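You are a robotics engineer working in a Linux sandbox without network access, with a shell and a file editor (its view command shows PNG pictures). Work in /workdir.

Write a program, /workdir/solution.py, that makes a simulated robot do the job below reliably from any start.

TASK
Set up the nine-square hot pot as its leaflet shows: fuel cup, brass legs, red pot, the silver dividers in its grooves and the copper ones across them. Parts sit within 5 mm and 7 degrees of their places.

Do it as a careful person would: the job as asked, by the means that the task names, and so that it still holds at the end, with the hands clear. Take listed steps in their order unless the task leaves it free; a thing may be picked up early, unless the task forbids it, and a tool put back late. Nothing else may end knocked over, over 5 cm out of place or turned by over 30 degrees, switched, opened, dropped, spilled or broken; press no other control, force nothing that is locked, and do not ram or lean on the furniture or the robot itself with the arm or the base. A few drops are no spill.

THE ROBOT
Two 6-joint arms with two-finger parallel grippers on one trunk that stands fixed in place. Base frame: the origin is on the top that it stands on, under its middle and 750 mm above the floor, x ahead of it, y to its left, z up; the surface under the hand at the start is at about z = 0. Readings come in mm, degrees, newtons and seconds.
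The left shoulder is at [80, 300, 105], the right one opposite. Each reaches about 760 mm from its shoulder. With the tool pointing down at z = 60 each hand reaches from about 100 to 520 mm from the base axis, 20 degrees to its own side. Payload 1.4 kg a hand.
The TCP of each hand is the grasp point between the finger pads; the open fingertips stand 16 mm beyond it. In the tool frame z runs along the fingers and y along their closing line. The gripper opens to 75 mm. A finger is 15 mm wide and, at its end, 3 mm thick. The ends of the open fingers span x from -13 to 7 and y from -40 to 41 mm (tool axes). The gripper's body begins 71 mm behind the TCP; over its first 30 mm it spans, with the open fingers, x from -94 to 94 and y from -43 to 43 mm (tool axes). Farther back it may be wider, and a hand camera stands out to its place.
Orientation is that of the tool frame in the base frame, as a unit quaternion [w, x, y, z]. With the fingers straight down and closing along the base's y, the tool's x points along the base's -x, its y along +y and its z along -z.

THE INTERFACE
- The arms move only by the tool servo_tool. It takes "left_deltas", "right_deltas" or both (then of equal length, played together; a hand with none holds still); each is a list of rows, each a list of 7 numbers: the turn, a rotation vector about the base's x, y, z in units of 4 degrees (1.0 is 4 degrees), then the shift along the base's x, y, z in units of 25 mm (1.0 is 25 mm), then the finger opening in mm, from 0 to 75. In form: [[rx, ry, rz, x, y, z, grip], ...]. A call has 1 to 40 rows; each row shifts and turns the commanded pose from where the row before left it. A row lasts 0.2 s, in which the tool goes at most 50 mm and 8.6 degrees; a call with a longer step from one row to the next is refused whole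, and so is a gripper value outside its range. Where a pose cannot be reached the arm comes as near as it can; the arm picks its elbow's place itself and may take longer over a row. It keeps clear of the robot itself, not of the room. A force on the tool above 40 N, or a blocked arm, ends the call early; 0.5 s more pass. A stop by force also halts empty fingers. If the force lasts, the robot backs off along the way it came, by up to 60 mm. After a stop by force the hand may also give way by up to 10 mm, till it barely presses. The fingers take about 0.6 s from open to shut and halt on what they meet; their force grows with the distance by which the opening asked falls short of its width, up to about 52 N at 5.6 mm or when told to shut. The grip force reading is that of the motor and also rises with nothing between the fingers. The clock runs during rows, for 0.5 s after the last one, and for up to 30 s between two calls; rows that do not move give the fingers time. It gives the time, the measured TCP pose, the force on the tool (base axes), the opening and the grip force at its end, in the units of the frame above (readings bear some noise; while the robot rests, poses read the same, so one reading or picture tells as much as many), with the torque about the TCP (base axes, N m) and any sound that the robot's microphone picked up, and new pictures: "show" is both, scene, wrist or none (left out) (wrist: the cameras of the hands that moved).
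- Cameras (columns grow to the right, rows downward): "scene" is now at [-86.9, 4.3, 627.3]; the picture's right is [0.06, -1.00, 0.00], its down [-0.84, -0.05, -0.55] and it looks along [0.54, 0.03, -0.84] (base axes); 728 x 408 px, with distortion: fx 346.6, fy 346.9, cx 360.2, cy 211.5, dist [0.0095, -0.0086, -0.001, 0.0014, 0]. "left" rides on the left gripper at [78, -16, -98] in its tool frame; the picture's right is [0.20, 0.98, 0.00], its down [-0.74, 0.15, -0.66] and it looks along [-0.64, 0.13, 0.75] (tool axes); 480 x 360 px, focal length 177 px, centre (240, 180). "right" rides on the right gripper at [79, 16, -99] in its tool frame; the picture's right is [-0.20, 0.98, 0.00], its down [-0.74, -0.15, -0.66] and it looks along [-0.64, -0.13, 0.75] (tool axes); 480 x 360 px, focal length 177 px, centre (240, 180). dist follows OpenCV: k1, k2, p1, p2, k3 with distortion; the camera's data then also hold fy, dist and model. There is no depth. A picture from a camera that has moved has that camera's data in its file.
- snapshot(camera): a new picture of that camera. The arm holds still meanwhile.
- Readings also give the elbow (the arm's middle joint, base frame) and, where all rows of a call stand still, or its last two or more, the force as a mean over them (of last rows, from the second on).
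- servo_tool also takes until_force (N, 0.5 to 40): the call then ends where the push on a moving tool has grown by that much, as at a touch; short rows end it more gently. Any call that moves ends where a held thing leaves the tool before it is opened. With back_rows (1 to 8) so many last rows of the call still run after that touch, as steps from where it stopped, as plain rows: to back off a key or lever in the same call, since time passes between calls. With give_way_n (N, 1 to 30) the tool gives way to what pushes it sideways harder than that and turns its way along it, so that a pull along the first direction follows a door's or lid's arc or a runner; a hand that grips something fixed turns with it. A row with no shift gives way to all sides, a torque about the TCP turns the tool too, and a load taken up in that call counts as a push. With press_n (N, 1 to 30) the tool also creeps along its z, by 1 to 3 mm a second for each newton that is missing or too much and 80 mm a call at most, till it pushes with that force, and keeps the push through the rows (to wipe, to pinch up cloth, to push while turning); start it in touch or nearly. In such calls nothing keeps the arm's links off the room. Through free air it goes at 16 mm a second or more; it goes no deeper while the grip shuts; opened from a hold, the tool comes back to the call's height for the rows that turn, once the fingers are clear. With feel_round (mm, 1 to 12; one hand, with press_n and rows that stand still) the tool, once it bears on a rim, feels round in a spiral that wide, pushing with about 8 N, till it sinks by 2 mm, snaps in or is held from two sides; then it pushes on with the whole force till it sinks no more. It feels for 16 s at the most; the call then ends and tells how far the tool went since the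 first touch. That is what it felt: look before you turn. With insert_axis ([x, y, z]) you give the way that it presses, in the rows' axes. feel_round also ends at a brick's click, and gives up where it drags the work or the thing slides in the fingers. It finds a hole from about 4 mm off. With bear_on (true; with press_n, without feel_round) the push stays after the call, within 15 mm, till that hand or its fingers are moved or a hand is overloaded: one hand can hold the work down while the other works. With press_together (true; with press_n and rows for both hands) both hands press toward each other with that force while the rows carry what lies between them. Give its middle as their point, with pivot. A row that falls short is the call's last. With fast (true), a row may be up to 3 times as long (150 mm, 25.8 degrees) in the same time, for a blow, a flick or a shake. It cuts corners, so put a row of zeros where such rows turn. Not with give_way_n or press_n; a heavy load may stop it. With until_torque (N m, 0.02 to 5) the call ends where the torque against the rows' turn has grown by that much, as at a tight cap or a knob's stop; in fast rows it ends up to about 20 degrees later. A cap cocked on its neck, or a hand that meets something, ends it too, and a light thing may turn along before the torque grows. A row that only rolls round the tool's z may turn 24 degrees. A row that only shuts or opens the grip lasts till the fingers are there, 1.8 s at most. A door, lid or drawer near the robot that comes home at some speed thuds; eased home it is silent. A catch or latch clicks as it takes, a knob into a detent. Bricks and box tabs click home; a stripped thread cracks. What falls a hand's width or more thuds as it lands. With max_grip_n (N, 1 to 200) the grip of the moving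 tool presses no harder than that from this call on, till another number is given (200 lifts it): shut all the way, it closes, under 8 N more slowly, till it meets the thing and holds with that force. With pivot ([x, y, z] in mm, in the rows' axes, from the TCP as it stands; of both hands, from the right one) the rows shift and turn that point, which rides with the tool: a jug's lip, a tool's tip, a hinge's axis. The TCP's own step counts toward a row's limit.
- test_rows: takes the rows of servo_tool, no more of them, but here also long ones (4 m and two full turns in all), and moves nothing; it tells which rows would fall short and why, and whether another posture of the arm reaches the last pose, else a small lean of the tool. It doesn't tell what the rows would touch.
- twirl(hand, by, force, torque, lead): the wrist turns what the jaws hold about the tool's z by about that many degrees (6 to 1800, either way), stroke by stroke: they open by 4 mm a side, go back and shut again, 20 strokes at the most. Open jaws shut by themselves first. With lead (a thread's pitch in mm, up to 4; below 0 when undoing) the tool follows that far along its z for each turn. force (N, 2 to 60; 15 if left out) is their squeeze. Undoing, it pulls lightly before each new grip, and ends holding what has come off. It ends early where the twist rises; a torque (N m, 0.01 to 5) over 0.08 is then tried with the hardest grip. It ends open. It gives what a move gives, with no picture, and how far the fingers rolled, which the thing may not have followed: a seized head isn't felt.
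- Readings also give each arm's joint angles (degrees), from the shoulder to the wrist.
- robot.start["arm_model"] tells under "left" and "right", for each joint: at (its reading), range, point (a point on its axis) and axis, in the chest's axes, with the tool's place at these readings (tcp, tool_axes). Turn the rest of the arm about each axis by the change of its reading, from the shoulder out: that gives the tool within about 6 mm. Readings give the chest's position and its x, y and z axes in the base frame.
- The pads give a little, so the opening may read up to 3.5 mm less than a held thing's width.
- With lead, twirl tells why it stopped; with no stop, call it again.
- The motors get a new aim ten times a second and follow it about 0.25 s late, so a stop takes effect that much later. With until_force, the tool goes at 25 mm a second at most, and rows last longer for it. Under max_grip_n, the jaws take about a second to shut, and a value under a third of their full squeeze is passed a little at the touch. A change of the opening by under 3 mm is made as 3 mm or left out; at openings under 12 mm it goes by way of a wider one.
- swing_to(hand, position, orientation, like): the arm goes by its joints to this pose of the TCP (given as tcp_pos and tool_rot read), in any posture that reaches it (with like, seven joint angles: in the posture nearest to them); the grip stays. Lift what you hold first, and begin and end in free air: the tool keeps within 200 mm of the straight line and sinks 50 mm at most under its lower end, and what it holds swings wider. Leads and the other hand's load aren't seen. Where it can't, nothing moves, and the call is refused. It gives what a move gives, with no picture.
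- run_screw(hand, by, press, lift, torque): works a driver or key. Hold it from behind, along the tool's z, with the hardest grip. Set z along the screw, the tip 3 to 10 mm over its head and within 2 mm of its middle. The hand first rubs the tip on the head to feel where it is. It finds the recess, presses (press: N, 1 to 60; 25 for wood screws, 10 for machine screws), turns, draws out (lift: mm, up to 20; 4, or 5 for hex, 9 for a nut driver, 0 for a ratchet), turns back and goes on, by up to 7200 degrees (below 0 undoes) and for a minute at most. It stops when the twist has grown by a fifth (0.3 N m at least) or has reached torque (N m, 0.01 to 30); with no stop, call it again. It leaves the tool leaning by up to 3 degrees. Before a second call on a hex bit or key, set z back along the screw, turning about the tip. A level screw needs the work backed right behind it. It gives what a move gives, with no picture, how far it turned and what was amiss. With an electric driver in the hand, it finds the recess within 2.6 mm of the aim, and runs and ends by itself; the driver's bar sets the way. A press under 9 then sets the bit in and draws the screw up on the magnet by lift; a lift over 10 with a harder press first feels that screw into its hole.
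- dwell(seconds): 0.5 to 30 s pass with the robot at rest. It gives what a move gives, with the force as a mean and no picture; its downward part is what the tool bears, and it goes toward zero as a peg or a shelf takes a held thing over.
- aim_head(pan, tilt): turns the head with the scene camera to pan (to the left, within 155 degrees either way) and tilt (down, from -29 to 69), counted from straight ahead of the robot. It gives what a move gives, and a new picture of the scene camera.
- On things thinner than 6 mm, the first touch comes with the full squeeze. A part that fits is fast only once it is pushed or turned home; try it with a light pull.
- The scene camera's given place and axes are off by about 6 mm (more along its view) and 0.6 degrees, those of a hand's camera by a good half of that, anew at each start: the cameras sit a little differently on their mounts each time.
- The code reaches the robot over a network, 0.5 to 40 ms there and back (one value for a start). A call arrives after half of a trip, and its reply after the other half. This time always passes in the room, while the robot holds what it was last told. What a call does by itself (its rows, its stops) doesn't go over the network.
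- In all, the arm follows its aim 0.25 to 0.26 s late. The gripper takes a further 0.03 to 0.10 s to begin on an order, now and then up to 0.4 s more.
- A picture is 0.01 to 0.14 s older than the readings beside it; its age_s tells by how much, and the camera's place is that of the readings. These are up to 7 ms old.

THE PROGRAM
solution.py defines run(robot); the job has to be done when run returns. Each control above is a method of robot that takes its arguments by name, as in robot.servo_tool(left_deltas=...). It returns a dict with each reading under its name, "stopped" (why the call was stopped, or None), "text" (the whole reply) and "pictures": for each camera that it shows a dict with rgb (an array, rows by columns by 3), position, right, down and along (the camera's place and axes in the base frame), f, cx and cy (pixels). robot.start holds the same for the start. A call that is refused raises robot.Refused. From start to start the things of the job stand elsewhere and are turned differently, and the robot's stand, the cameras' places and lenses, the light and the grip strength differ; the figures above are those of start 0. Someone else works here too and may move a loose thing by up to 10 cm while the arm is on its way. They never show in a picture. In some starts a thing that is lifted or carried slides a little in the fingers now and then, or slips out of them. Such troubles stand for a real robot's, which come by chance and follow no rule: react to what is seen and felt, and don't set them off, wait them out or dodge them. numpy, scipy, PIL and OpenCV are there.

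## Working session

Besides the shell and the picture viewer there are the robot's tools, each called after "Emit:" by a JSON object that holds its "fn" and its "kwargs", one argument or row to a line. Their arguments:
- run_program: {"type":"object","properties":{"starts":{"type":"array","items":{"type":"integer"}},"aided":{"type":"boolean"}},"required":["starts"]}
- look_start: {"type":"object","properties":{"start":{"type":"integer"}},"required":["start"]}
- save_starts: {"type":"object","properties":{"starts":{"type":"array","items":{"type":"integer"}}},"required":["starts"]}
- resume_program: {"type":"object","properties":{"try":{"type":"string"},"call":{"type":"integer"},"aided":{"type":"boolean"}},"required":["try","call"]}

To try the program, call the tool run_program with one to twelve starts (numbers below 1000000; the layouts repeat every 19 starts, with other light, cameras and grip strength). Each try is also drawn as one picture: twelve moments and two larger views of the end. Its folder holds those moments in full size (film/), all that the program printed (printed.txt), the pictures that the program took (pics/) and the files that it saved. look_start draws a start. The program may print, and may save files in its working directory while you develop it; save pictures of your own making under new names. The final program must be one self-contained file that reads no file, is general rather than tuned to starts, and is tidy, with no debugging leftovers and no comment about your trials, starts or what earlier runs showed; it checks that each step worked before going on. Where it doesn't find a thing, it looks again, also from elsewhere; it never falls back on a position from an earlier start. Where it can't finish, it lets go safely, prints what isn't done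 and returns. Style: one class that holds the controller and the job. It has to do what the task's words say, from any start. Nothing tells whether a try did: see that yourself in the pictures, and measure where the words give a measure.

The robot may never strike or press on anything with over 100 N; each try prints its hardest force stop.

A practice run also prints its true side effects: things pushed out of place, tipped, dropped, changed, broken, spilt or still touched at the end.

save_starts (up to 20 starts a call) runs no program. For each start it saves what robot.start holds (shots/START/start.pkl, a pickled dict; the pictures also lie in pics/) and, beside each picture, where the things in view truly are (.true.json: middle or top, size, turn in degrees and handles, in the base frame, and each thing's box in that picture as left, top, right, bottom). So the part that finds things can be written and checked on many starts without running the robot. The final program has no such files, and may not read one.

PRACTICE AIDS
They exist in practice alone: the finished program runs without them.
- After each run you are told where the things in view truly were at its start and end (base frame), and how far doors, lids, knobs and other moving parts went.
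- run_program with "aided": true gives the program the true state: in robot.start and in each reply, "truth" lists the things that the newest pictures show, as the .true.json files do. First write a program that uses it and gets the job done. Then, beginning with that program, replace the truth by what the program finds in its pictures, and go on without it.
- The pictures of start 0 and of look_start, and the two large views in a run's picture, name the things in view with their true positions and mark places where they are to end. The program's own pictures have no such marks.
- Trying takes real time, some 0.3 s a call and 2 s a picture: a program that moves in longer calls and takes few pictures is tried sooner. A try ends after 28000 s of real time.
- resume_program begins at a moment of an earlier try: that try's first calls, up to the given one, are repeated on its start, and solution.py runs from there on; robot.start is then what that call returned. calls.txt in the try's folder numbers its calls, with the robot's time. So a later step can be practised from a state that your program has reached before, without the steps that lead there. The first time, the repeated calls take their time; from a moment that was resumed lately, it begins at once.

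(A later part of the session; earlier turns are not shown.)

Emit:
{"fn": "run_program", "kwargs": {
  "starts": [3,4,5,6,8,10,11,12,15,16,17,18],
  "aided": true
}}

```text
start 3: the program ran to its end; ended at 386 s after 213 calls; force stops 0; side effects: none; picture: runs/010_start3/film.png
truly, at the start (base frame, mm): cast iron stove plate middle [213.0, -10.0, 14.0], turned -32.0 degrees; fuel cup middle [432.0, 23.0, 19.0], turned 83.0 degrees; brass stove leg middle [377.0, -314.0, 54.0], turned -88.0 degrees; brass stove leg middle [374.0, -222.0, 54.0], turned -88.0 degrees; brass stove leg middle [420.0, -313.0, 54.0], turned -88.0 degrees; brass stove leg middle [417.0, -221.0, 54.0], turned -88.0 degrees; red hot pot middle [331.0, 266.0, 32.0], turned 2.0 degrees; silver divider middle [231.0, -272.0, 34.0], turned -88.0 degrees; silver divider middle [266.0, -271.0, 34.0], turned -88.0 degrees; copper divider middle [301.0, -270.0, 34.0], turned -88.0 degrees; copper divider middle [336.0, -269.0, 34.0], turned -88.0 degrees; blue drying rack middle [325.0, -269.0, 11.0], turned -88.0 degrees; square dish middle [337.0, 428.0, 14.0], turned -84.0 degrees; small triangular dish middle [447.0, 480.0, 14.0], turned -82.0 degrees; end board middle [244.0, -495.0, 24.0], turned -90.0 degrees; grooved side board middle [340.0, -545.0, 29.0], turned -90.0 degrees
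truly, at the end (base frame, mm): cast iron stove plate middle [213.0, -10.0, 14.0], turned -32.0 degrees; fuel cup middle [213.0, -10.0, 31.0], turned -19.0 degrees; brass stove leg middle [196.0, 65.0, 58.0], turned 103.0 degrees; brass stove leg middle [137.0, -27.0, 58.0], turned -167.0 degrees; brass stove leg middle [288.0, 7.0, 58.0], turned 12.0 degrees; brass stove leg middle [231.0, -85.0, 58.0], turned -77.0 degrees; red hot pot middle [246.0, 225.0, 32.0], turned 1.0 degrees; silver divider middle [231.0, -272.0, 34.0], turned -88.0 degrees; silver divider middle [266.0, -271.0, 34.0], turned -88.0 degrees; copper divider middle [301.0, -270.0, 34.0], turned -88.0 degrees; copper divider middle [336.0, -269.0, 34.0], turned -88.0 degrees; small triangular dish middle [207.0, 442.0, 14.0], turned -170.0 degrees; end board middle [244.0, -495.0, 24.0], turned -90.0 degrees; grooved side board middle [292.0, -545.0, 29.0], turned -90.0 degrees; grooved side board middle [340.0, -545.0, 29.0], turned -90.0 degrees; square dish middle [337.0, 428.0, 14.0], turned -84.0 degrees
#189 !! take: the left arm stopped short: out of reach
#195 !! take: the left arm stopped short: out of reach
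#201 !! take: the left arm stopped short: out of reach
#207 !! take: the left arm stopped short: out of reach
#213 !! take: the left arm stopped short: out of reach
Traceback (most recent call last):
  File "solution.py", line 1502, in run
    J.run()
    ~~~~~^^
  File "solution.py", line 1388, in run
    self.fill(kinds[0])
    ~~~~~~~~~^^^^^^^^^^
  File "solution.py", line 1376, in fill
    self.take(self.plan_taking(kind, seat))
    ~~~~~~~~~^^^^^^^^^^^^^^^^^^^^^^^^^^^^^^
  File "solution.py", line 1485, in method
    return getattr(HotPot, name)(s, *a, **k)
           ~~~~~~~~~~~~~~~~~~~~~^^^^^^^^^^^^
  File "solution.py", line 1277, in take
    self.move(hand, backed(self.where(name) @ grasp.pose, distance))
    ~~~~~~~~~^^^^^^^^^^^^^^^^^^^^^^^^^^^^^^^^^^^^^^^^^^^^^^^^^^^^^^^
  File "solution.py", line 1130, in move
    self.follow(hand, self.straight(hand, self.tool_at(hand, joints(hand, self.goal[hand])), T), pace)
    ~~~~~~~~~~~^^^^^^^^^^^^^^^^^^^^^^^^^^^^^^^^^^^^^^^^^^^^^^^^^^^^^^^^^^^^^^^^^^^^^^^^^^^^^^^^^^^^^^^
  File "solution.py", line 1127, in follow
    self.play(hand, [forward(hand, q) for q in timed])
    ~~~~~~~~~^^^^^^^^^^^^^^^^^^^^^^^^^^^^^^^^^^^^^^^^^
  File "solution.py", line 1103, in play
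    raise RuntimeError(f'the {hand} arm stopped short: {stop or "held back"}')
RuntimeError: the left arm stopped short: out of reach

cpu 53.284719878 calls 213 t 386.4

start 4: the program ran to its end; ended at 643 s after 363 calls; force stops 0; side effects: none; picture: runs/010_start4/film.png
truly, at the start (base frame, mm): cast iron stove plate middle [261.0, 30.0, 14.0], turned 173.0 degrees; fuel cup middle [448.0, 83.0, 19.0], turned 91.0 degrees; brass stove leg middle [395.0, -257.0, 54.0], turned -93.0 degrees; brass stove leg middle [400.0, -165.0, 54.0], turned -93.0 degrees; brass stove leg middle [438.0, -259.0, 54.0], turned -93.0 degrees; brass stove leg middle [443.0, -167.0, 54.0], turned -93.0 degrees; red hot pot middle [258.0, 268.0, 32.0], turned -180.0 degrees; silver divider middle [252.0, -203.0, 34.0], turned -93.0 degrees; silver divider middle [287.0, -205.0, 34.0], turned -93.0 degrees; copper divider middle [322.0, -207.0, 34.0], turned -93.0 degrees; copper divider middle [357.0, -209.0, 34.0], turned -93.0 degrees; blue drying rack middle [346.0, -208.0, 11.0], turned -93.0 degrees; end board middle [294.0, -445.0, 24.0], turned -90.0 degrees; square dish middle [387.0, 478.0, 14.0], turned -84.0 degrees; grooved side board middle [390.0, -495.0, 29.0], turned -90.0 degrees; grooved side board middle [342.0, -495.0, 29.0], turned -90.0 degrees
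truly, at the end (base frame, mm): cast iron stove plate middle [261.0, 30.0, 14.0], turned 173.0 degrees; brass stove leg middle [214.0, 91.0, 58.0], turned 127.0 degrees; brass stove leg middle [200.0, -18.0, 58.0], turned -142.0 degrees; red hot pot middle [260.0, 29.0, 120.0], turned 172.0 degrees; silver divider middle [257.0, -3.0, 118.0], turned 172.0 degrees; silver divider middle [265.0, 63.0, 118.0], turned -8.0 degrees; copper divider middle [229.0, 35.0, 118.0], turned -98.0 degrees; copper divider middle [294.0, 25.0, 118.0], turned -98.0 degrees; end board middle [294.0, -445.0, 24.0], turned -90.0 degrees; small triangular dish middle [257.0, 492.0, 14.0], turned -170.0 degrees; grooved side board middle [342.0, -495.0, 29.0], turned -90.0 degrees; end board middle [294.0, -545.0, 24.0], turned -90.0 degrees; green drying rack middle [342.0, -495.0, 1.0], turned -90.0 degrees; grooved side board middle [390.0, -495.0, 29.0], turned -90.0 degrees; ribbed drain board middle [177.0, -500.0, -1.0], turned -86.0 degrees; square dish middle [387.0, 478.0, 14.0], turned -84.0 degrees
cpu 59.053332296 calls 363 t 643.4

start 5: the program ran to its end; ended at 642 s after 365 calls; force stops 0; side effects: none; picture: runs/010_start5/film.png
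truly, at the start (base frame, mm): cast iron stove plate middle [329.0, 70.0, 14.0], turned -88.0 degrees; fuel cup middle [484.0, 108.0, 19.0], turned 103.0 degrees; brass stove leg middle [407.0, -214.0, 54.0], turned -74.0 degrees; brass stove leg middle [382.0, -126.0, 54.0], turned -74.0 degrees; brass stove leg middle [448.0, -202.0, 54.0], turned -74.0 degrees; brass stove leg middle [423.0, -114.0, 54.0], turned -74.0 degrees; red hot pot middle [323.0, 310.0, 32.0], turned 5.0 degrees; silver divider middle [255.0, -210.0, 34.0], turned -74.0 degrees; silver divider middle [289.0, -200.0, 34.0], turned -74.0 degrees; copper divider middle [322.0, -190.0, 34.0], turned -74.0 degrees; copper divider middle [356.0, -181.0, 34.0], turned -74.0 degrees; blue drying rack middle [345.0, -184.0, 11.0], turned -74.0 degrees; end board middle [294.0, -445.0, 24.0], turned -90.0 degrees; square dish middle [387.0, 478.0, 14.0], turned -84.0 degrees; grooved side board middle [390.0, -495.0, 29.0], turned -90.0 degrees; grooved side board middle [342.0, -495.0, 29.0], turned -90.0 degrees
truly, at the end (base frame, mm): cast iron stove plate middle [329.0, 70.0, 14.0], turned -88.0 degrees; brass stove leg middle [272.0, 123.0, 58.0], turned 136.0 degrees; brass stove leg middle [275.0, 14.0, 58.0], turned -133.0 degrees; red hot pot middle [326.0, 70.0, 120.0], turned 1.0 degrees; silver divider middle [327.0, 37.0, 118.0], turned 1.0 degrees; silver divider middle [325.0, 103.0, 118.0], turned 1.0 degrees; copper divider middle [294.0, 70.0, 118.0], turned -89.0 degrees; copper divider middle [360.0, 71.0, 118.0], turned -89.0 degrees; end board middle [294.0, -445.0, 24.0], turned -90.0 degrees; small triangular dish middle [257.0, 492.0, 14.0], turned -170.0 degrees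; grooved side board middle [342.0, -495.0, 29.0], turned -90.0 degrees; end board middle [294.0, -545.0, 24.0], turned -90.0 degrees; green drying rack middle [342.0, -495.0, 1.0], turned -90.0 degrees; grooved side board middle [390.0, -495.0, 29.0], turned -90.0 degrees; ribbed drain board middle [177.0, -500.0, -1.0], turned -86.0 degrees; square dish middle [387.0, 478.0, 14.0], turned -84.0 degrees
cpu 58.738288868 calls 365 t 642.0

start 6: the program ran to its end; ended at 617 s after 352 calls; force stops 0; side effects: none; picture: runs/010_start6/film.png
truly, at the start (base frame, mm): cast iron stove plate middle [326.0, 56.0, 14.0], turned 8.0 degrees; fuel cup middle [489.0, 152.0, 19.0], turned 88.0 degrees; brass stove leg middle [325.0, -233.0, 54.0], turned -74.0 degrees; brass stove leg middle [299.0, -145.0, 54.0], turned -74.0 degrees; brass stove leg middle [366.0, -221.0, 54.0], turned -74.0 degrees; brass stove leg middle [341.0, -133.0, 54.0], turned -74.0 degrees; red hot pot middle [383.0, 303.0, 32.0], turned 0.0 degrees; silver divider middle [172.0, -228.0, 34.0], turned -74.0 degrees; silver divider middle [206.0, -219.0, 34.0], turned -74.0 degrees; copper divider middle [240.0, -209.0, 34.0], turned -74.0 degrees; copper divider middle [273.0, -199.0, 34.0], turned -74.0 degrees; blue drying rack middle [263.0, -203.0, 11.0], turned -74.0 degrees; end board middle [294.0, -445.0, 24.0], turned -90.0 degrees; square dish middle [387.0, 478.0, 14.0], turned -84.0 degrees; grooved side board middle [390.0, -495.0, 29.0], turned -90.0 degrees; grooved side board middle [342.0, -495.0, 29.0], turned -90.0 degrees
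truly, at the end (base frame, mm): cast iron stove plate middle [326.0, 56.0, 14.0], turned 8.0 degrees; brass stove leg middle [280.0, -6.0, 58.0], turned -127.0 degrees; brass stove leg middle [372.0, 118.0, 58.0], turned 53.0 degrees; brass stove leg middle [264.0, 102.0, 58.0], turned 143.0 degrees; red hot pot middle [324.0, 57.0, 120.0], turned 8.0 degrees; silver divider middle [320.0, 89.0, 118.0], turned 8.0 degrees; silver divider middle [329.0, 24.0, 118.0], turned -172.0 degrees; copper divider middle [358.0, 61.0, 118.0], turned -82.0 degrees; copper divider middle [293.0, 52.0, 118.0], turned -82.0 degrees; end board middle [294.0, -445.0, 24.0], turned -90.0 degrees; grooved side board middle [342.0, -495.0, 29.0], turned -90.0 degrees; small triangular dish middle [257.0, 492.0, 14.0], turned -170.0 degrees; end board middle [294.0, -545.0, 24.0], turned -90.0 degrees; green drying rack middle [342.0, -495.0, 1.0], turned -90.0 degrees; grooved side board middle [390.0, -495.0, 29.0], turned -90.0 degrees; ribbed drain board middle [177.0, -500.0, -1.0], turned -86.0 degrees
cpu 58.419899357 calls 352 t 616.8

start 8: the program ran to its end; ended at 637 s after 349 calls; force stops 0; side effects: none; picture: runs/010_start8/film.png
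truly, at the start (base frame, mm): cast iron stove plate middle [249.0, 38.0, 14.0], turned 173.0 degrees; fuel cup middle [444.0, 32.0, 19.0], turned -14.0 degrees; brass stove leg middle [351.0, -250.0, 54.0], turned -79.0 degrees; brass stove leg middle [334.0, -160.0, 54.0], turned -79.0 degrees; brass stove leg middle [393.0, -242.0, 54.0], turned -79.0 degrees; brass stove leg middle [376.0, -152.0, 54.0], turned -79.0 degrees; red hot pot middle [386.0, 284.0, 32.0], turned -2.0 degrees; silver divider middle [200.0, -232.0, 34.0], turned -79.0 degrees; silver divider middle [235.0, -226.0, 34.0], turned -79.0 degrees; copper divider middle [269.0, -219.0, 34.0], turned -79.0 degrees; copper divider middle [303.0, -213.0, 34.0], turned -79.0 degrees; blue drying rack middle [292.0, -215.0, 11.0], turned -79.0 degrees; square dish middle [387.0, 478.0, 14.0], turned -84.0 degrees; end board middle [294.0, -445.0, 24.0], turned -90.0 degrees; grooved side board middle [390.0, -495.0, 29.0], turned -90.0 degrees; grooved side board middle [342.0, -495.0, 29.0], turned -90.0 degrees
truly, at the end (base frame, mm): cast iron stove plate middle [249.0, 38.0, 14.0], turned 173.0 degrees; brass stove leg middle [201.0, 99.0, 58.0], turned 128.0 degrees; brass stove leg middle [188.0, -10.0, 58.0], turned -142.0 degrees; red hot pot middle [248.0, 37.0, 120.0], turned -7.0 degrees; silver divider middle [244.0, 5.0, 118.0], turned -6.0 degrees; silver divider middle [252.0, 70.0, 118.0], turned -6.0 degrees; copper divider middle [216.0, 42.0, 118.0], turned -97.0 degrees; copper divider middle [281.0, 34.0, 118.0], turned -97.0 degrees; end board middle [294.0, -445.0, 24.0], turned -90.0 degrees; small triangular dish middle [257.0, 492.0, 14.0], turned -170.0 degrees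; grooved side board middle [342.0, -495.0, 29.0], turned -90.0 degrees; end board middle [294.0, -545.0, 24.0], turned -90.0 degrees; green drying rack middle [342.0, -495.0, 1.0], turned -90.0 degrees; grooved side board middle [390.0, -495.0, 29.0], turned -90.0 degrees; ribbed drain board middle [177.0, -500.0, -1.0], turned -86.0 degrees; square dish middle [387.0, 478.0, 14.0], turned -84.0 degrees
cpu 60.337537666 calls 349 t 637.2

start 10: the program ran to its end; ended at 670 s after 383 calls; force stops 0; side effects: none; picture: runs/010_start10/film.png
truly, at the start (base frame, mm): cast iron stove plate middle [268.0, 62.0, 14.0], turned -88.0 degrees; fuel cup middle [427.0, 123.0, 19.0], turned -75.0 degrees; brass stove leg middle [337.0, -225.0, 54.0], turned -98.0 degrees; brass stove leg middle [349.0, -134.0, 54.0], turned -98.0 degrees; brass stove leg middle [380.0, -231.0, 54.0], turned -98.0 degrees; brass stove leg middle [392.0, -140.0, 54.0], turned -98.0 degrees; red hot pot middle [276.0, 317.0, 32.0], turned -1.0 degrees; silver divider middle [199.0, -160.0, 34.0], turned -98.0 degrees; silver divider middle [234.0, -165.0, 34.0], turned -98.0 degrees; copper divider middle [269.0, -170.0, 34.0], turned -98.0 degrees; copper divider middle [303.0, -174.0, 34.0], turned -98.0 degrees; blue drying rack middle [293.0, -173.0, 11.0], turned -98.0 degrees; square dish middle [337.0, 478.0, 14.0], turned -84.0 degrees; grooved side board middle [340.0, -495.0, 29.0], turned -90.0 degrees; grooved side board middle [292.0, -495.0, 29.0], turned -90.0 degrees; green drying rack middle [292.0, -495.0, 1.0], turned -90.0 degrees
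truly, at the end (base frame, mm): cast iron stove plate middle [268.0, 62.0, 14.0], turned -88.0 degrees; brass stove leg middle [215.0, 6.0, 58.0], turned -133.0 degrees; brass stove leg middle [212.0, 114.0, 58.0], turned 136.0 degrees; red hot pot middle [269.0, 61.0, 120.0], turned 1.0 degrees; silver divider middle [270.0, 28.0, 118.0], turned -179.0 degrees; silver divider middle [268.0, 94.0, 118.0], turned 1.0 degrees; copper divider middle [236.0, 61.0, 118.0], turned -89.0 degrees; copper divider middle [302.0, 62.0, 118.0], turned -88.0 degrees; grooved side board middle [292.0, -495.0, 29.0], turned -90.0 degrees; end board middle [244.0, -445.0, 24.0], turned -90.0 degrees; grooved side board middle [340.0, -495.0, 29.0], turned -90.0 degrees; end board middle [244.0, -545.0, 24.0], turned -90.0 degrees; small triangular dish middle [207.0, 492.0, 14.0], turned -170.0 degrees; green drying rack middle [292.0, -495.0, 1.0], turned -90.0 degrees; square dish middle [337.0, 478.0, 14.0], turned -84.0 degrees; ribbed drain board middle [127.0, -500.0, -1.0], turned -86.0 degrees
cpu 57.896671808 calls 383 t 670.2

start 11: the program ran to its end; ended at 690 s after 397 calls; force stops 0; side effects: none; picture: runs/010_start11/film.png
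truly, at the start (base frame, mm): cast iron stove plate middle [262.0, 53.0, 14.0], turned 167.0 degrees; fuel cup middle [449.0, 152.0, 19.0], turned -104.0 degrees; brass stove leg middle [433.0, -260.0, 54.0], turned -93.0 degrees; brass stove leg middle [437.0, -169.0, 54.0], turned -93.0 degrees; brass stove leg middle [476.0, -263.0, 54.0], turned -93.0 degrees; brass stove leg middle [480.0, -171.0, 54.0], turned -93.0 degrees; red hot pot middle [327.0, 309.0, 32.0], turned -3.0 degrees; silver divider middle [290.0, -207.0, 34.0], turned -93.0 degrees; silver divider middle [325.0, -209.0, 34.0], turned -93.0 degrees; copper divider middle [360.0, -210.0, 34.0], turned -93.0 degrees; copper divider middle [395.0, -212.0, 34.0], turned -93.0 degrees; blue drying rack middle [384.0, -212.0, 11.0], turned -93.0 degrees; end board middle [294.0, -445.0, 24.0], turned -90.0 degrees; square dish middle [387.0, 478.0, 14.0], turned -84.0 degrees; grooved side board middle [390.0, -495.0, 29.0], turned -90.0 degrees; grooved side board middle [342.0, -495.0, 29.0], turned -90.0 degrees
truly, at the end (base frame, mm): cast iron stove plate middle [262.0, 53.0, 14.0], turned 167.0 degrees; brass stove leg middle [221.0, 118.0, 58.0], turned 122.0 degrees; brass stove leg middle [197.0, 11.0, 58.0], turned -148.0 degrees; red hot pot middle [262.0, 51.0, 120.0], turned -11.0 degrees; silver divider middle [255.0, 19.0, 118.0], turned -11.0 degrees; silver divider middle [269.0, 84.0, 118.0], turned -11.0 degrees; copper divider middle [295.0, 45.0, 118.0], turned -101.0 degrees; copper divider middle [229.0, 58.0, 118.0], turned -101.0 degrees; end board middle [294.0, -445.0, 24.0], turned -90.0 degrees; small triangular dish middle [257.0, 492.0, 14.0], turned -170.0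 degrees; grooved side board middle [342.0, -495.0, 29.0], turned -90.0 degrees; end board middle [294.0, -545.0, 24.0], turned -90.0 degrees; green drying rack middle [342.0, -495.0, 1.0], turned -90.0 degrees; grooved side board middle [390.0, -495.0, 29.0], turned -90.0 degrees; ribbed drain board middle [177.0, -500.0, -1.0], turned -86.0 degrees; square dish middle [387.0, 478.0, 14.0], turned -84.0 degrees
cpu 58.282245313 calls 397 t 690.0

start 12: the program ran to its end; ended at 646 s after 351 calls; force stops 0; side effects: none; picture: runs/010_start12/film.png
truly, at the start (base frame, mm): cast iron stove plate middle [316.0, 29.0, 14.0], turned -107.0 degrees; fuel cup middle [492.0, 123.0, 19.0], turned 88.0 degrees; brass stove leg middle [405.0, -268.0, 54.0], turned -82.0 degrees; brass stove leg middle [392.0, -177.0, 54.0], turned -82.0 degrees; brass stove leg middle [447.0, -262.0, 54.0], turned -82.0 degrees; brass stove leg middle [435.0, -171.0, 54.0], turned -82.0 degrees; red hot pot middle [271.0, 300.0, 32.0], turned -5.0 degrees; silver divider middle [255.0, -242.0, 34.0], turned -82.0 degrees; silver divider middle [290.0, -238.0, 34.0], turned -82.0 degrees; copper divider middle [324.0, -233.0, 34.0], turned -82.0 degrees; copper divider middle [359.0, -228.0, 34.0], turned -82.0 degrees; blue drying rack middle [348.0, -229.0, 11.0], turned -82.0 degrees; end board middle [294.0, -445.0, 24.0], turned -90.0 degrees; square dish middle [387.0, 478.0, 14.0], turned -84.0 degrees; grooved side board middle [390.0, -495.0, 29.0], turned -90.0 degrees; grooved side board middle [342.0, -495.0, 29.0], turned -90.0 degrees
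truly, at the end (base frame, mm): cast iron stove plate middle [316.0, 29.0, 14.0], turned -107.0 degrees; brass stove leg middle [279.0, 96.0, 58.0], turned 118.0 degrees; brass stove leg middle [247.0, -8.0, 58.0], turned -152.0 degrees; red hot pot middle [315.0, 28.0, 120.0], turned -17.0 degrees; silver divider middle [306.0, -3.0, 118.0], turned -17.0 degrees; silver divider middle [325.0, 60.0, 118.0], turned -17.0 degrees; copper divider middle [325.0, -233.0, 34.0], turned -82.0 degrees; copper divider middle [348.0, 19.0, 118.0], turned -107.0 degrees; blue drying rack middle [348.0, -229.0, 11.0], turned -82.0 degrees; small triangular dish middle [257.0, 492.0, 14.0], turned -170.0 degrees; square dish middle [387.0, 478.0, 14.0], turned -84.0 degrees; end board middle [294.0, -445.0, 24.0], turned -90.0 degrees; lacquer tray middle [317.0, 665.0, 9.0], turned -90.0 degrees; grooved side board middle [342.0, -495.0, 29.0], turned -90.0 degrees; small triangular dish middle [497.0, 530.0, 14.0], turned -82.0 degrees; grooved side board middle [390.0, -495.0, 29.0], turned -90.0 degrees
   #335 STOPPED stopped in row 9 (right hand): the held thing left the tool; the commanded pose is now the measured one
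#335 !! place: the right arm stopped short: stopped in row 9 (right hand): the held thing left the tool; the commanded pose is now the measured one
#351 !! hunt: lost
#351 !! review: lost
Traceback (most recent call last):
  File "solution.py", line 1502, in run
    J.run()
    ~~~~~^^
  File "solution.py", line 1384, in run
    self.review()
    ~~~~~~~~~~~^^
  File "solution.py", line 1485, in method
    return getattr(HotPot, name)(s, *a, **k)
           ~~~~~~~~~~~~~~~~~~~~~^^^^^^^^^^^^
  File "solution.py", line 1250, in review
    self.hunt(name)
    ~~~~~~~~~^^^^^^
  File "solution.py", line 1485, in method
    return getattr(HotPot, name)(s, *a, **k)
           ~~~~~~~~~~~~~~~~~~~~~^^^^^^^^^^^^
  File "solution.py", line 1400, in hunt
    raise RuntimeError('lost')
RuntimeError: lost

cpu 58.79459733 calls 351 t 645.6

start 15: the program ran to its end; ended at 648 s after 371 calls; force stops 0; side effects: none; picture: runs/010_start15/film.png
truly, at the start (base frame, mm): cast iron stove plate middle [298.0, -29.0, 14.0], turned -103.0 degrees; fuel cup middle [483.0, 30.0, 19.0], turned 163.0 degrees; brass stove leg middle [426.0, -341.0, 54.0], turned -90.0 degrees; brass stove leg middle [426.0, -249.0, 54.0], turned -90.0 degrees; brass stove leg middle [469.0, -341.0, 54.0], turned -90.0 degrees; brass stove leg middle [469.0, -249.0, 54.0], turned -90.0 degrees; red hot pot middle [330.0, 259.0, 32.0], turned -5.0 degrees; silver divider middle [281.0, -295.0, 34.0], turned -90.0 degrees; silver divider middle [316.0, -295.0, 34.0], turned -90.0 degrees; copper divider middle [351.0, -295.0, 34.0], turned -90.0 degrees; copper divider middle [386.0, -295.0, 34.0], turned -90.0 degrees; blue drying rack middle [375.0, -295.0, 11.0], turned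 -90.0 degrees; square dish middle [387.0, 428.0, 14.0], turned -84.0 degrees; small triangular dish middle [497.0, 480.0, 14.0], turned -82.0 degrees; small triangular dish middle [257.0, 442.0, 14.0], turned -170.0 degrees; end board middle [294.0, -495.0, 24.0], turned -90.0 degrees
truly, at the end (base frame, mm): cast iron stove plate middle [298.0, -29.0, 14.0], turned -103.0 degrees; brass stove leg middle [257.0, 37.0, 58.0], turned 122.0 degrees; brass stove leg middle [232.0, -70.0, 58.0], turned -148.0 degrees; red hot pot middle [296.0, -27.0, 120.0], turned -14.0 degrees; silver divider middle [304.0, 5.0, 118.0], turned -13.0 degrees; silver divider middle [289.0, -59.0, 118.0], turned 167.0 degrees; copper divider middle [265.0, -19.0, 118.0], turned -104.0 degrees; copper divider middle [329.0, -34.0, 118.0], turned 76.0 degrees; end board middle [294.0, -495.0, 24.0], turned -90.0 degrees; small triangular dish middle [257.0, 442.0, 14.0], turned -170.0 degrees; grooved side board middle [342.0, -545.0, 29.0], turned -90.0 degrees; end board middle [294.0, -595.0, 24.0], turned -90.0 degrees; green drying rack middle [342.0, -545.0, 1.0], turned -90.0 degrees; grooved side board middle [390.0, -545.0, 29.0], turned -90.0 degrees; ribbed drain board middle [177.0, -550.0, -1.0], turned -86.0 degrees; square dish middle [387.0, 428.0, 14.0], turned -84.0 degrees
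cpu 59.958919849 calls 371 t 647.7

start 16: the program ran to its end; ended at 683 s after 396 calls; force stops 0; side effects: none; picture: runs/010_start16/film.png
truly, at the start (base frame, mm): cast iron stove plate middle [256.0, 40.0, 14.0], turned 173.0 degrees; fuel cup middle [495.0, 188.0, 19.0], turned 92.0 degrees; brass stove leg middle [363.0, -288.0, 54.0], turned -93.0 degrees; brass stove leg middle [367.0, -196.0, 54.0], turned -93.0 degrees; brass stove leg middle [406.0, -290.0, 54.0], turned -93.0 degrees; brass stove leg middle [410.0, -198.0, 54.0], turned -93.0 degrees; red hot pot middle [307.0, 310.0, 32.0], turned -5.0 degrees; silver divider middle [220.0, -234.0, 34.0], turned -93.0 degrees; silver divider middle [255.0, -236.0, 34.0], turned -93.0 degrees; copper divider middle [290.0, -237.0, 34.0], turned -93.0 degrees; copper divider middle [325.0, -239.0, 34.0], turned -93.0 degrees; blue drying rack middle [314.0, -239.0, 11.0], turned -93.0 degrees; end board middle [294.0, -445.0, 24.0], turned -90.0 degrees; square dish middle [387.0, 478.0, 14.0], turned -84.0 degrees; grooved side board middle [390.0, -495.0, 29.0], turned -90.0 degrees; grooved side board middle [342.0, -495.0, 29.0], turned -90.0 degrees
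truly, at the end (base frame, mm): cast iron stove plate middle [256.0, 40.0, 14.0], turned 173.0 degrees; brass stove leg middle [208.0, 101.0, 58.0], turned 128.0 degrees; brass stove leg middle [195.0, -7.0, 58.0], turned -142.0 degrees; red hot pot middle [255.0, 42.0, 120.0], turned -7.0 degrees; silver divider middle [259.0, 74.0, 118.0], turned -7.0 degrees; silver divider middle [250.0, 9.0, 118.0], turned -7.0 degrees; copper divider middle [222.0, 46.0, 118.0], turned -97.0 degrees; copper divider middle [288.0, 37.0, 118.0], turned -97.0 degrees; end board middle [294.0, -445.0, 24.0], turned -90.0 degrees; small triangular dish middle [257.0, 492.0, 14.0], turned -170.0 degrees; grooved side board middle [342.0, -495.0, 29.0], turned -90.0 degrees; end board middle [294.0, -545.0, 24.0], turned -90.0 degrees; green drying rack middle [342.0, -495.0, 1.0], turned -90.0 degrees; grooved side board middle [390.0, -495.0, 29.0], turned -90.0 degrees; ribbed drain board middle [177.0, -500.0, -1.0], turned -86.0 degrees; square dish middle [387.0, 478.0, 14.0], turned -84.0 degrees
cpu 59.036679217 calls 396 t 683.5

start 17: the program ran to its end; ended at 678 s after 373 calls; force stops 0; side effects: none; picture: runs/010_start17/film.png
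truly, at the start (base frame, mm): cast iron stove plate middle [239.0, 41.0, 14.0], turned 73.0 degrees; fuel cup middle [439.0, 116.0, 19.0], turned -77.0 degrees; brass stove leg middle [346.0, -284.0, 54.0], turned -91.0 degrees; brass stove leg middle [349.0, -192.0, 54.0], turned -91.0 degrees; brass stove leg middle [389.0, -285.0, 54.0], turned -91.0 degrees; brass stove leg middle [392.0, -193.0, 54.0], turned -91.0 degrees; red hot pot middle [320.0, 291.0, 32.0], turned -2.0 degrees; silver divider middle [203.0, -234.0, 34.0], turned -91.0 degrees; silver divider middle [238.0, -235.0, 34.0], turned -91.0 degrees; copper divider middle [273.0, -236.0, 34.0], turned -91.0 degrees; copper divider middle [308.0, -236.0, 34.0], turned -91.0 degrees; blue drying rack middle [297.0, -236.0, 11.0], turned -91.0 degrees; end board middle [294.0, -445.0, 24.0], turned -90.0 degrees; square dish middle [387.0, 478.0, 14.0], turned -84.0 degrees; grooved side board middle [390.0, -495.0, 29.0], turned -90.0 degrees; grooved side board middle [342.0, -495.0, 29.0], turned -90.0 degrees
truly, at the end (base frame, mm): cast iron stove plate middle [239.0, 41.0, 14.0], turned 73.0 degrees; brass stove leg middle [203.0, 110.0, 58.0], turned 118.0 degrees; brass stove leg middle [171.0, 5.0, 58.0], turned -152.0 degrees; red hot pot middle [237.0, 41.0, 120.0], turned -17.0 degrees; silver divider middle [247.0, 73.0, 118.0], turned -17.0 degrees; silver divider middle [227.0, 10.0, 118.0], turned -17.0 degrees; copper divider middle [205.0, 51.0, 118.0], turned -107.0 degrees; copper divider middle [269.0, 32.0, 118.0], turned -107.0 degrees; end board middle [294.0, -445.0, 24.0], turned -90.0 degrees; small triangular dish middle [257.0, 492.0, 14.0], turned -170.0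 degrees; grooved side board middle [342.0, -495.0, 29.0], turned -90.0 degrees; end board middle [294.0, -545.0, 24.0], turned -90.0 degrees; green drying rack middle [342.0, -495.0, 1.0], turned -90.0 degrees; grooved side board middle [390.0, -495.0, 29.0], turned -90.0 degrees; ribbed drain board middle [177.0, -500.0, -1.0], turned -86.0 degrees; square dish middle [387.0, 478.0, 14.0], turned -84.0 degrees
cpu 57.784606431 calls 373 t 677.8

start 18: the program ran to its end; ended at 699 s after 406 calls; force stops 0; side effects: none; picture: runs/010_start18/film.png
truly, at the start (base frame, mm): cast iron stove plate middle [280.0, 31.0, 14.0], turned 158.0 degrees; fuel cup middle [481.0, 87.0, 19.0], turned 73.0 degrees; brass stove leg middle [431.0, -271.0, 54.0], turned -82.0 degrees; brass stove leg middle [419.0, -179.0, 54.0], turned -82.0 degrees; brass stove leg middle [473.0, -265.0, 54.0], turned -82.0 degrees; brass stove leg middle [461.0, -174.0, 54.0], turned -82.0 degrees; red hot pot middle [339.0, 317.0, 32.0], turned 2.0 degrees; silver divider middle [281.0, -244.0, 34.0], turned -82.0 degrees; silver divider middle [316.0, -239.0, 34.0], turned -82.0 degrees; copper divider middle [350.0, -235.0, 34.0], turned -82.0 degrees; copper divider middle [385.0, -230.0, 34.0], turned -82.0 degrees; blue drying rack middle [374.0, -232.0, 11.0], turned -82.0 degrees; end board middle [294.0, -445.0, 24.0], turned -90.0 degrees; square dish middle [387.0, 478.0, 14.0], turned -84.0 degrees; grooved side board middle [390.0, -495.0, 29.0], turned -90.0 degrees; grooved side board middle [342.0, -495.0, 29.0], turned -90.0 degrees
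truly, at the end (base frame, mm): cast iron stove plate middle [280.0, 31.0, 14.0], turned 158.0 degrees; brass stove leg middle [249.0, 102.0, 58.0], turned 113.0 degrees; brass stove leg middle [209.0, 0.0, 58.0], turned -157.0 degrees; red hot pot middle [281.0, 33.0, 120.0], turned -21.0 degrees; silver divider middle [292.0, 64.0, 118.0], turned -21.0 degrees; silver divider middle [268.0, 2.0, 118.0], turned -21.0 degrees; copper divider middle [312.0, 21.0, 118.0], turned 69.0 degrees; copper divider middle [250.0, 46.0, 118.0], turned 69.0 degrees; end board middle [294.0, -445.0, 24.0], turned -90.0 degrees; grooved side board middle [342.0, -495.0, 29.0], turned -90.0 degrees; small triangular dish middle [257.0, 492.0, 14.0], turned -170.0 degrees; end board middle [294.0, -545.0, 24.0], turned -90.0 degrees; green drying rack middle [342.0, -495.0, 1.0], turned -90.0 degrees; grooved side board middle [390.0, -495.0, 29.0], turned -90.0 degrees; ribbed drain board middle [177.0, -500.0, -1.0], turned -86.0 degrees; square dish middle [387.0, 478.0, 14.0], turned -84.0 degrees
cpu 56.495548392 calls 406 t 699.2
```

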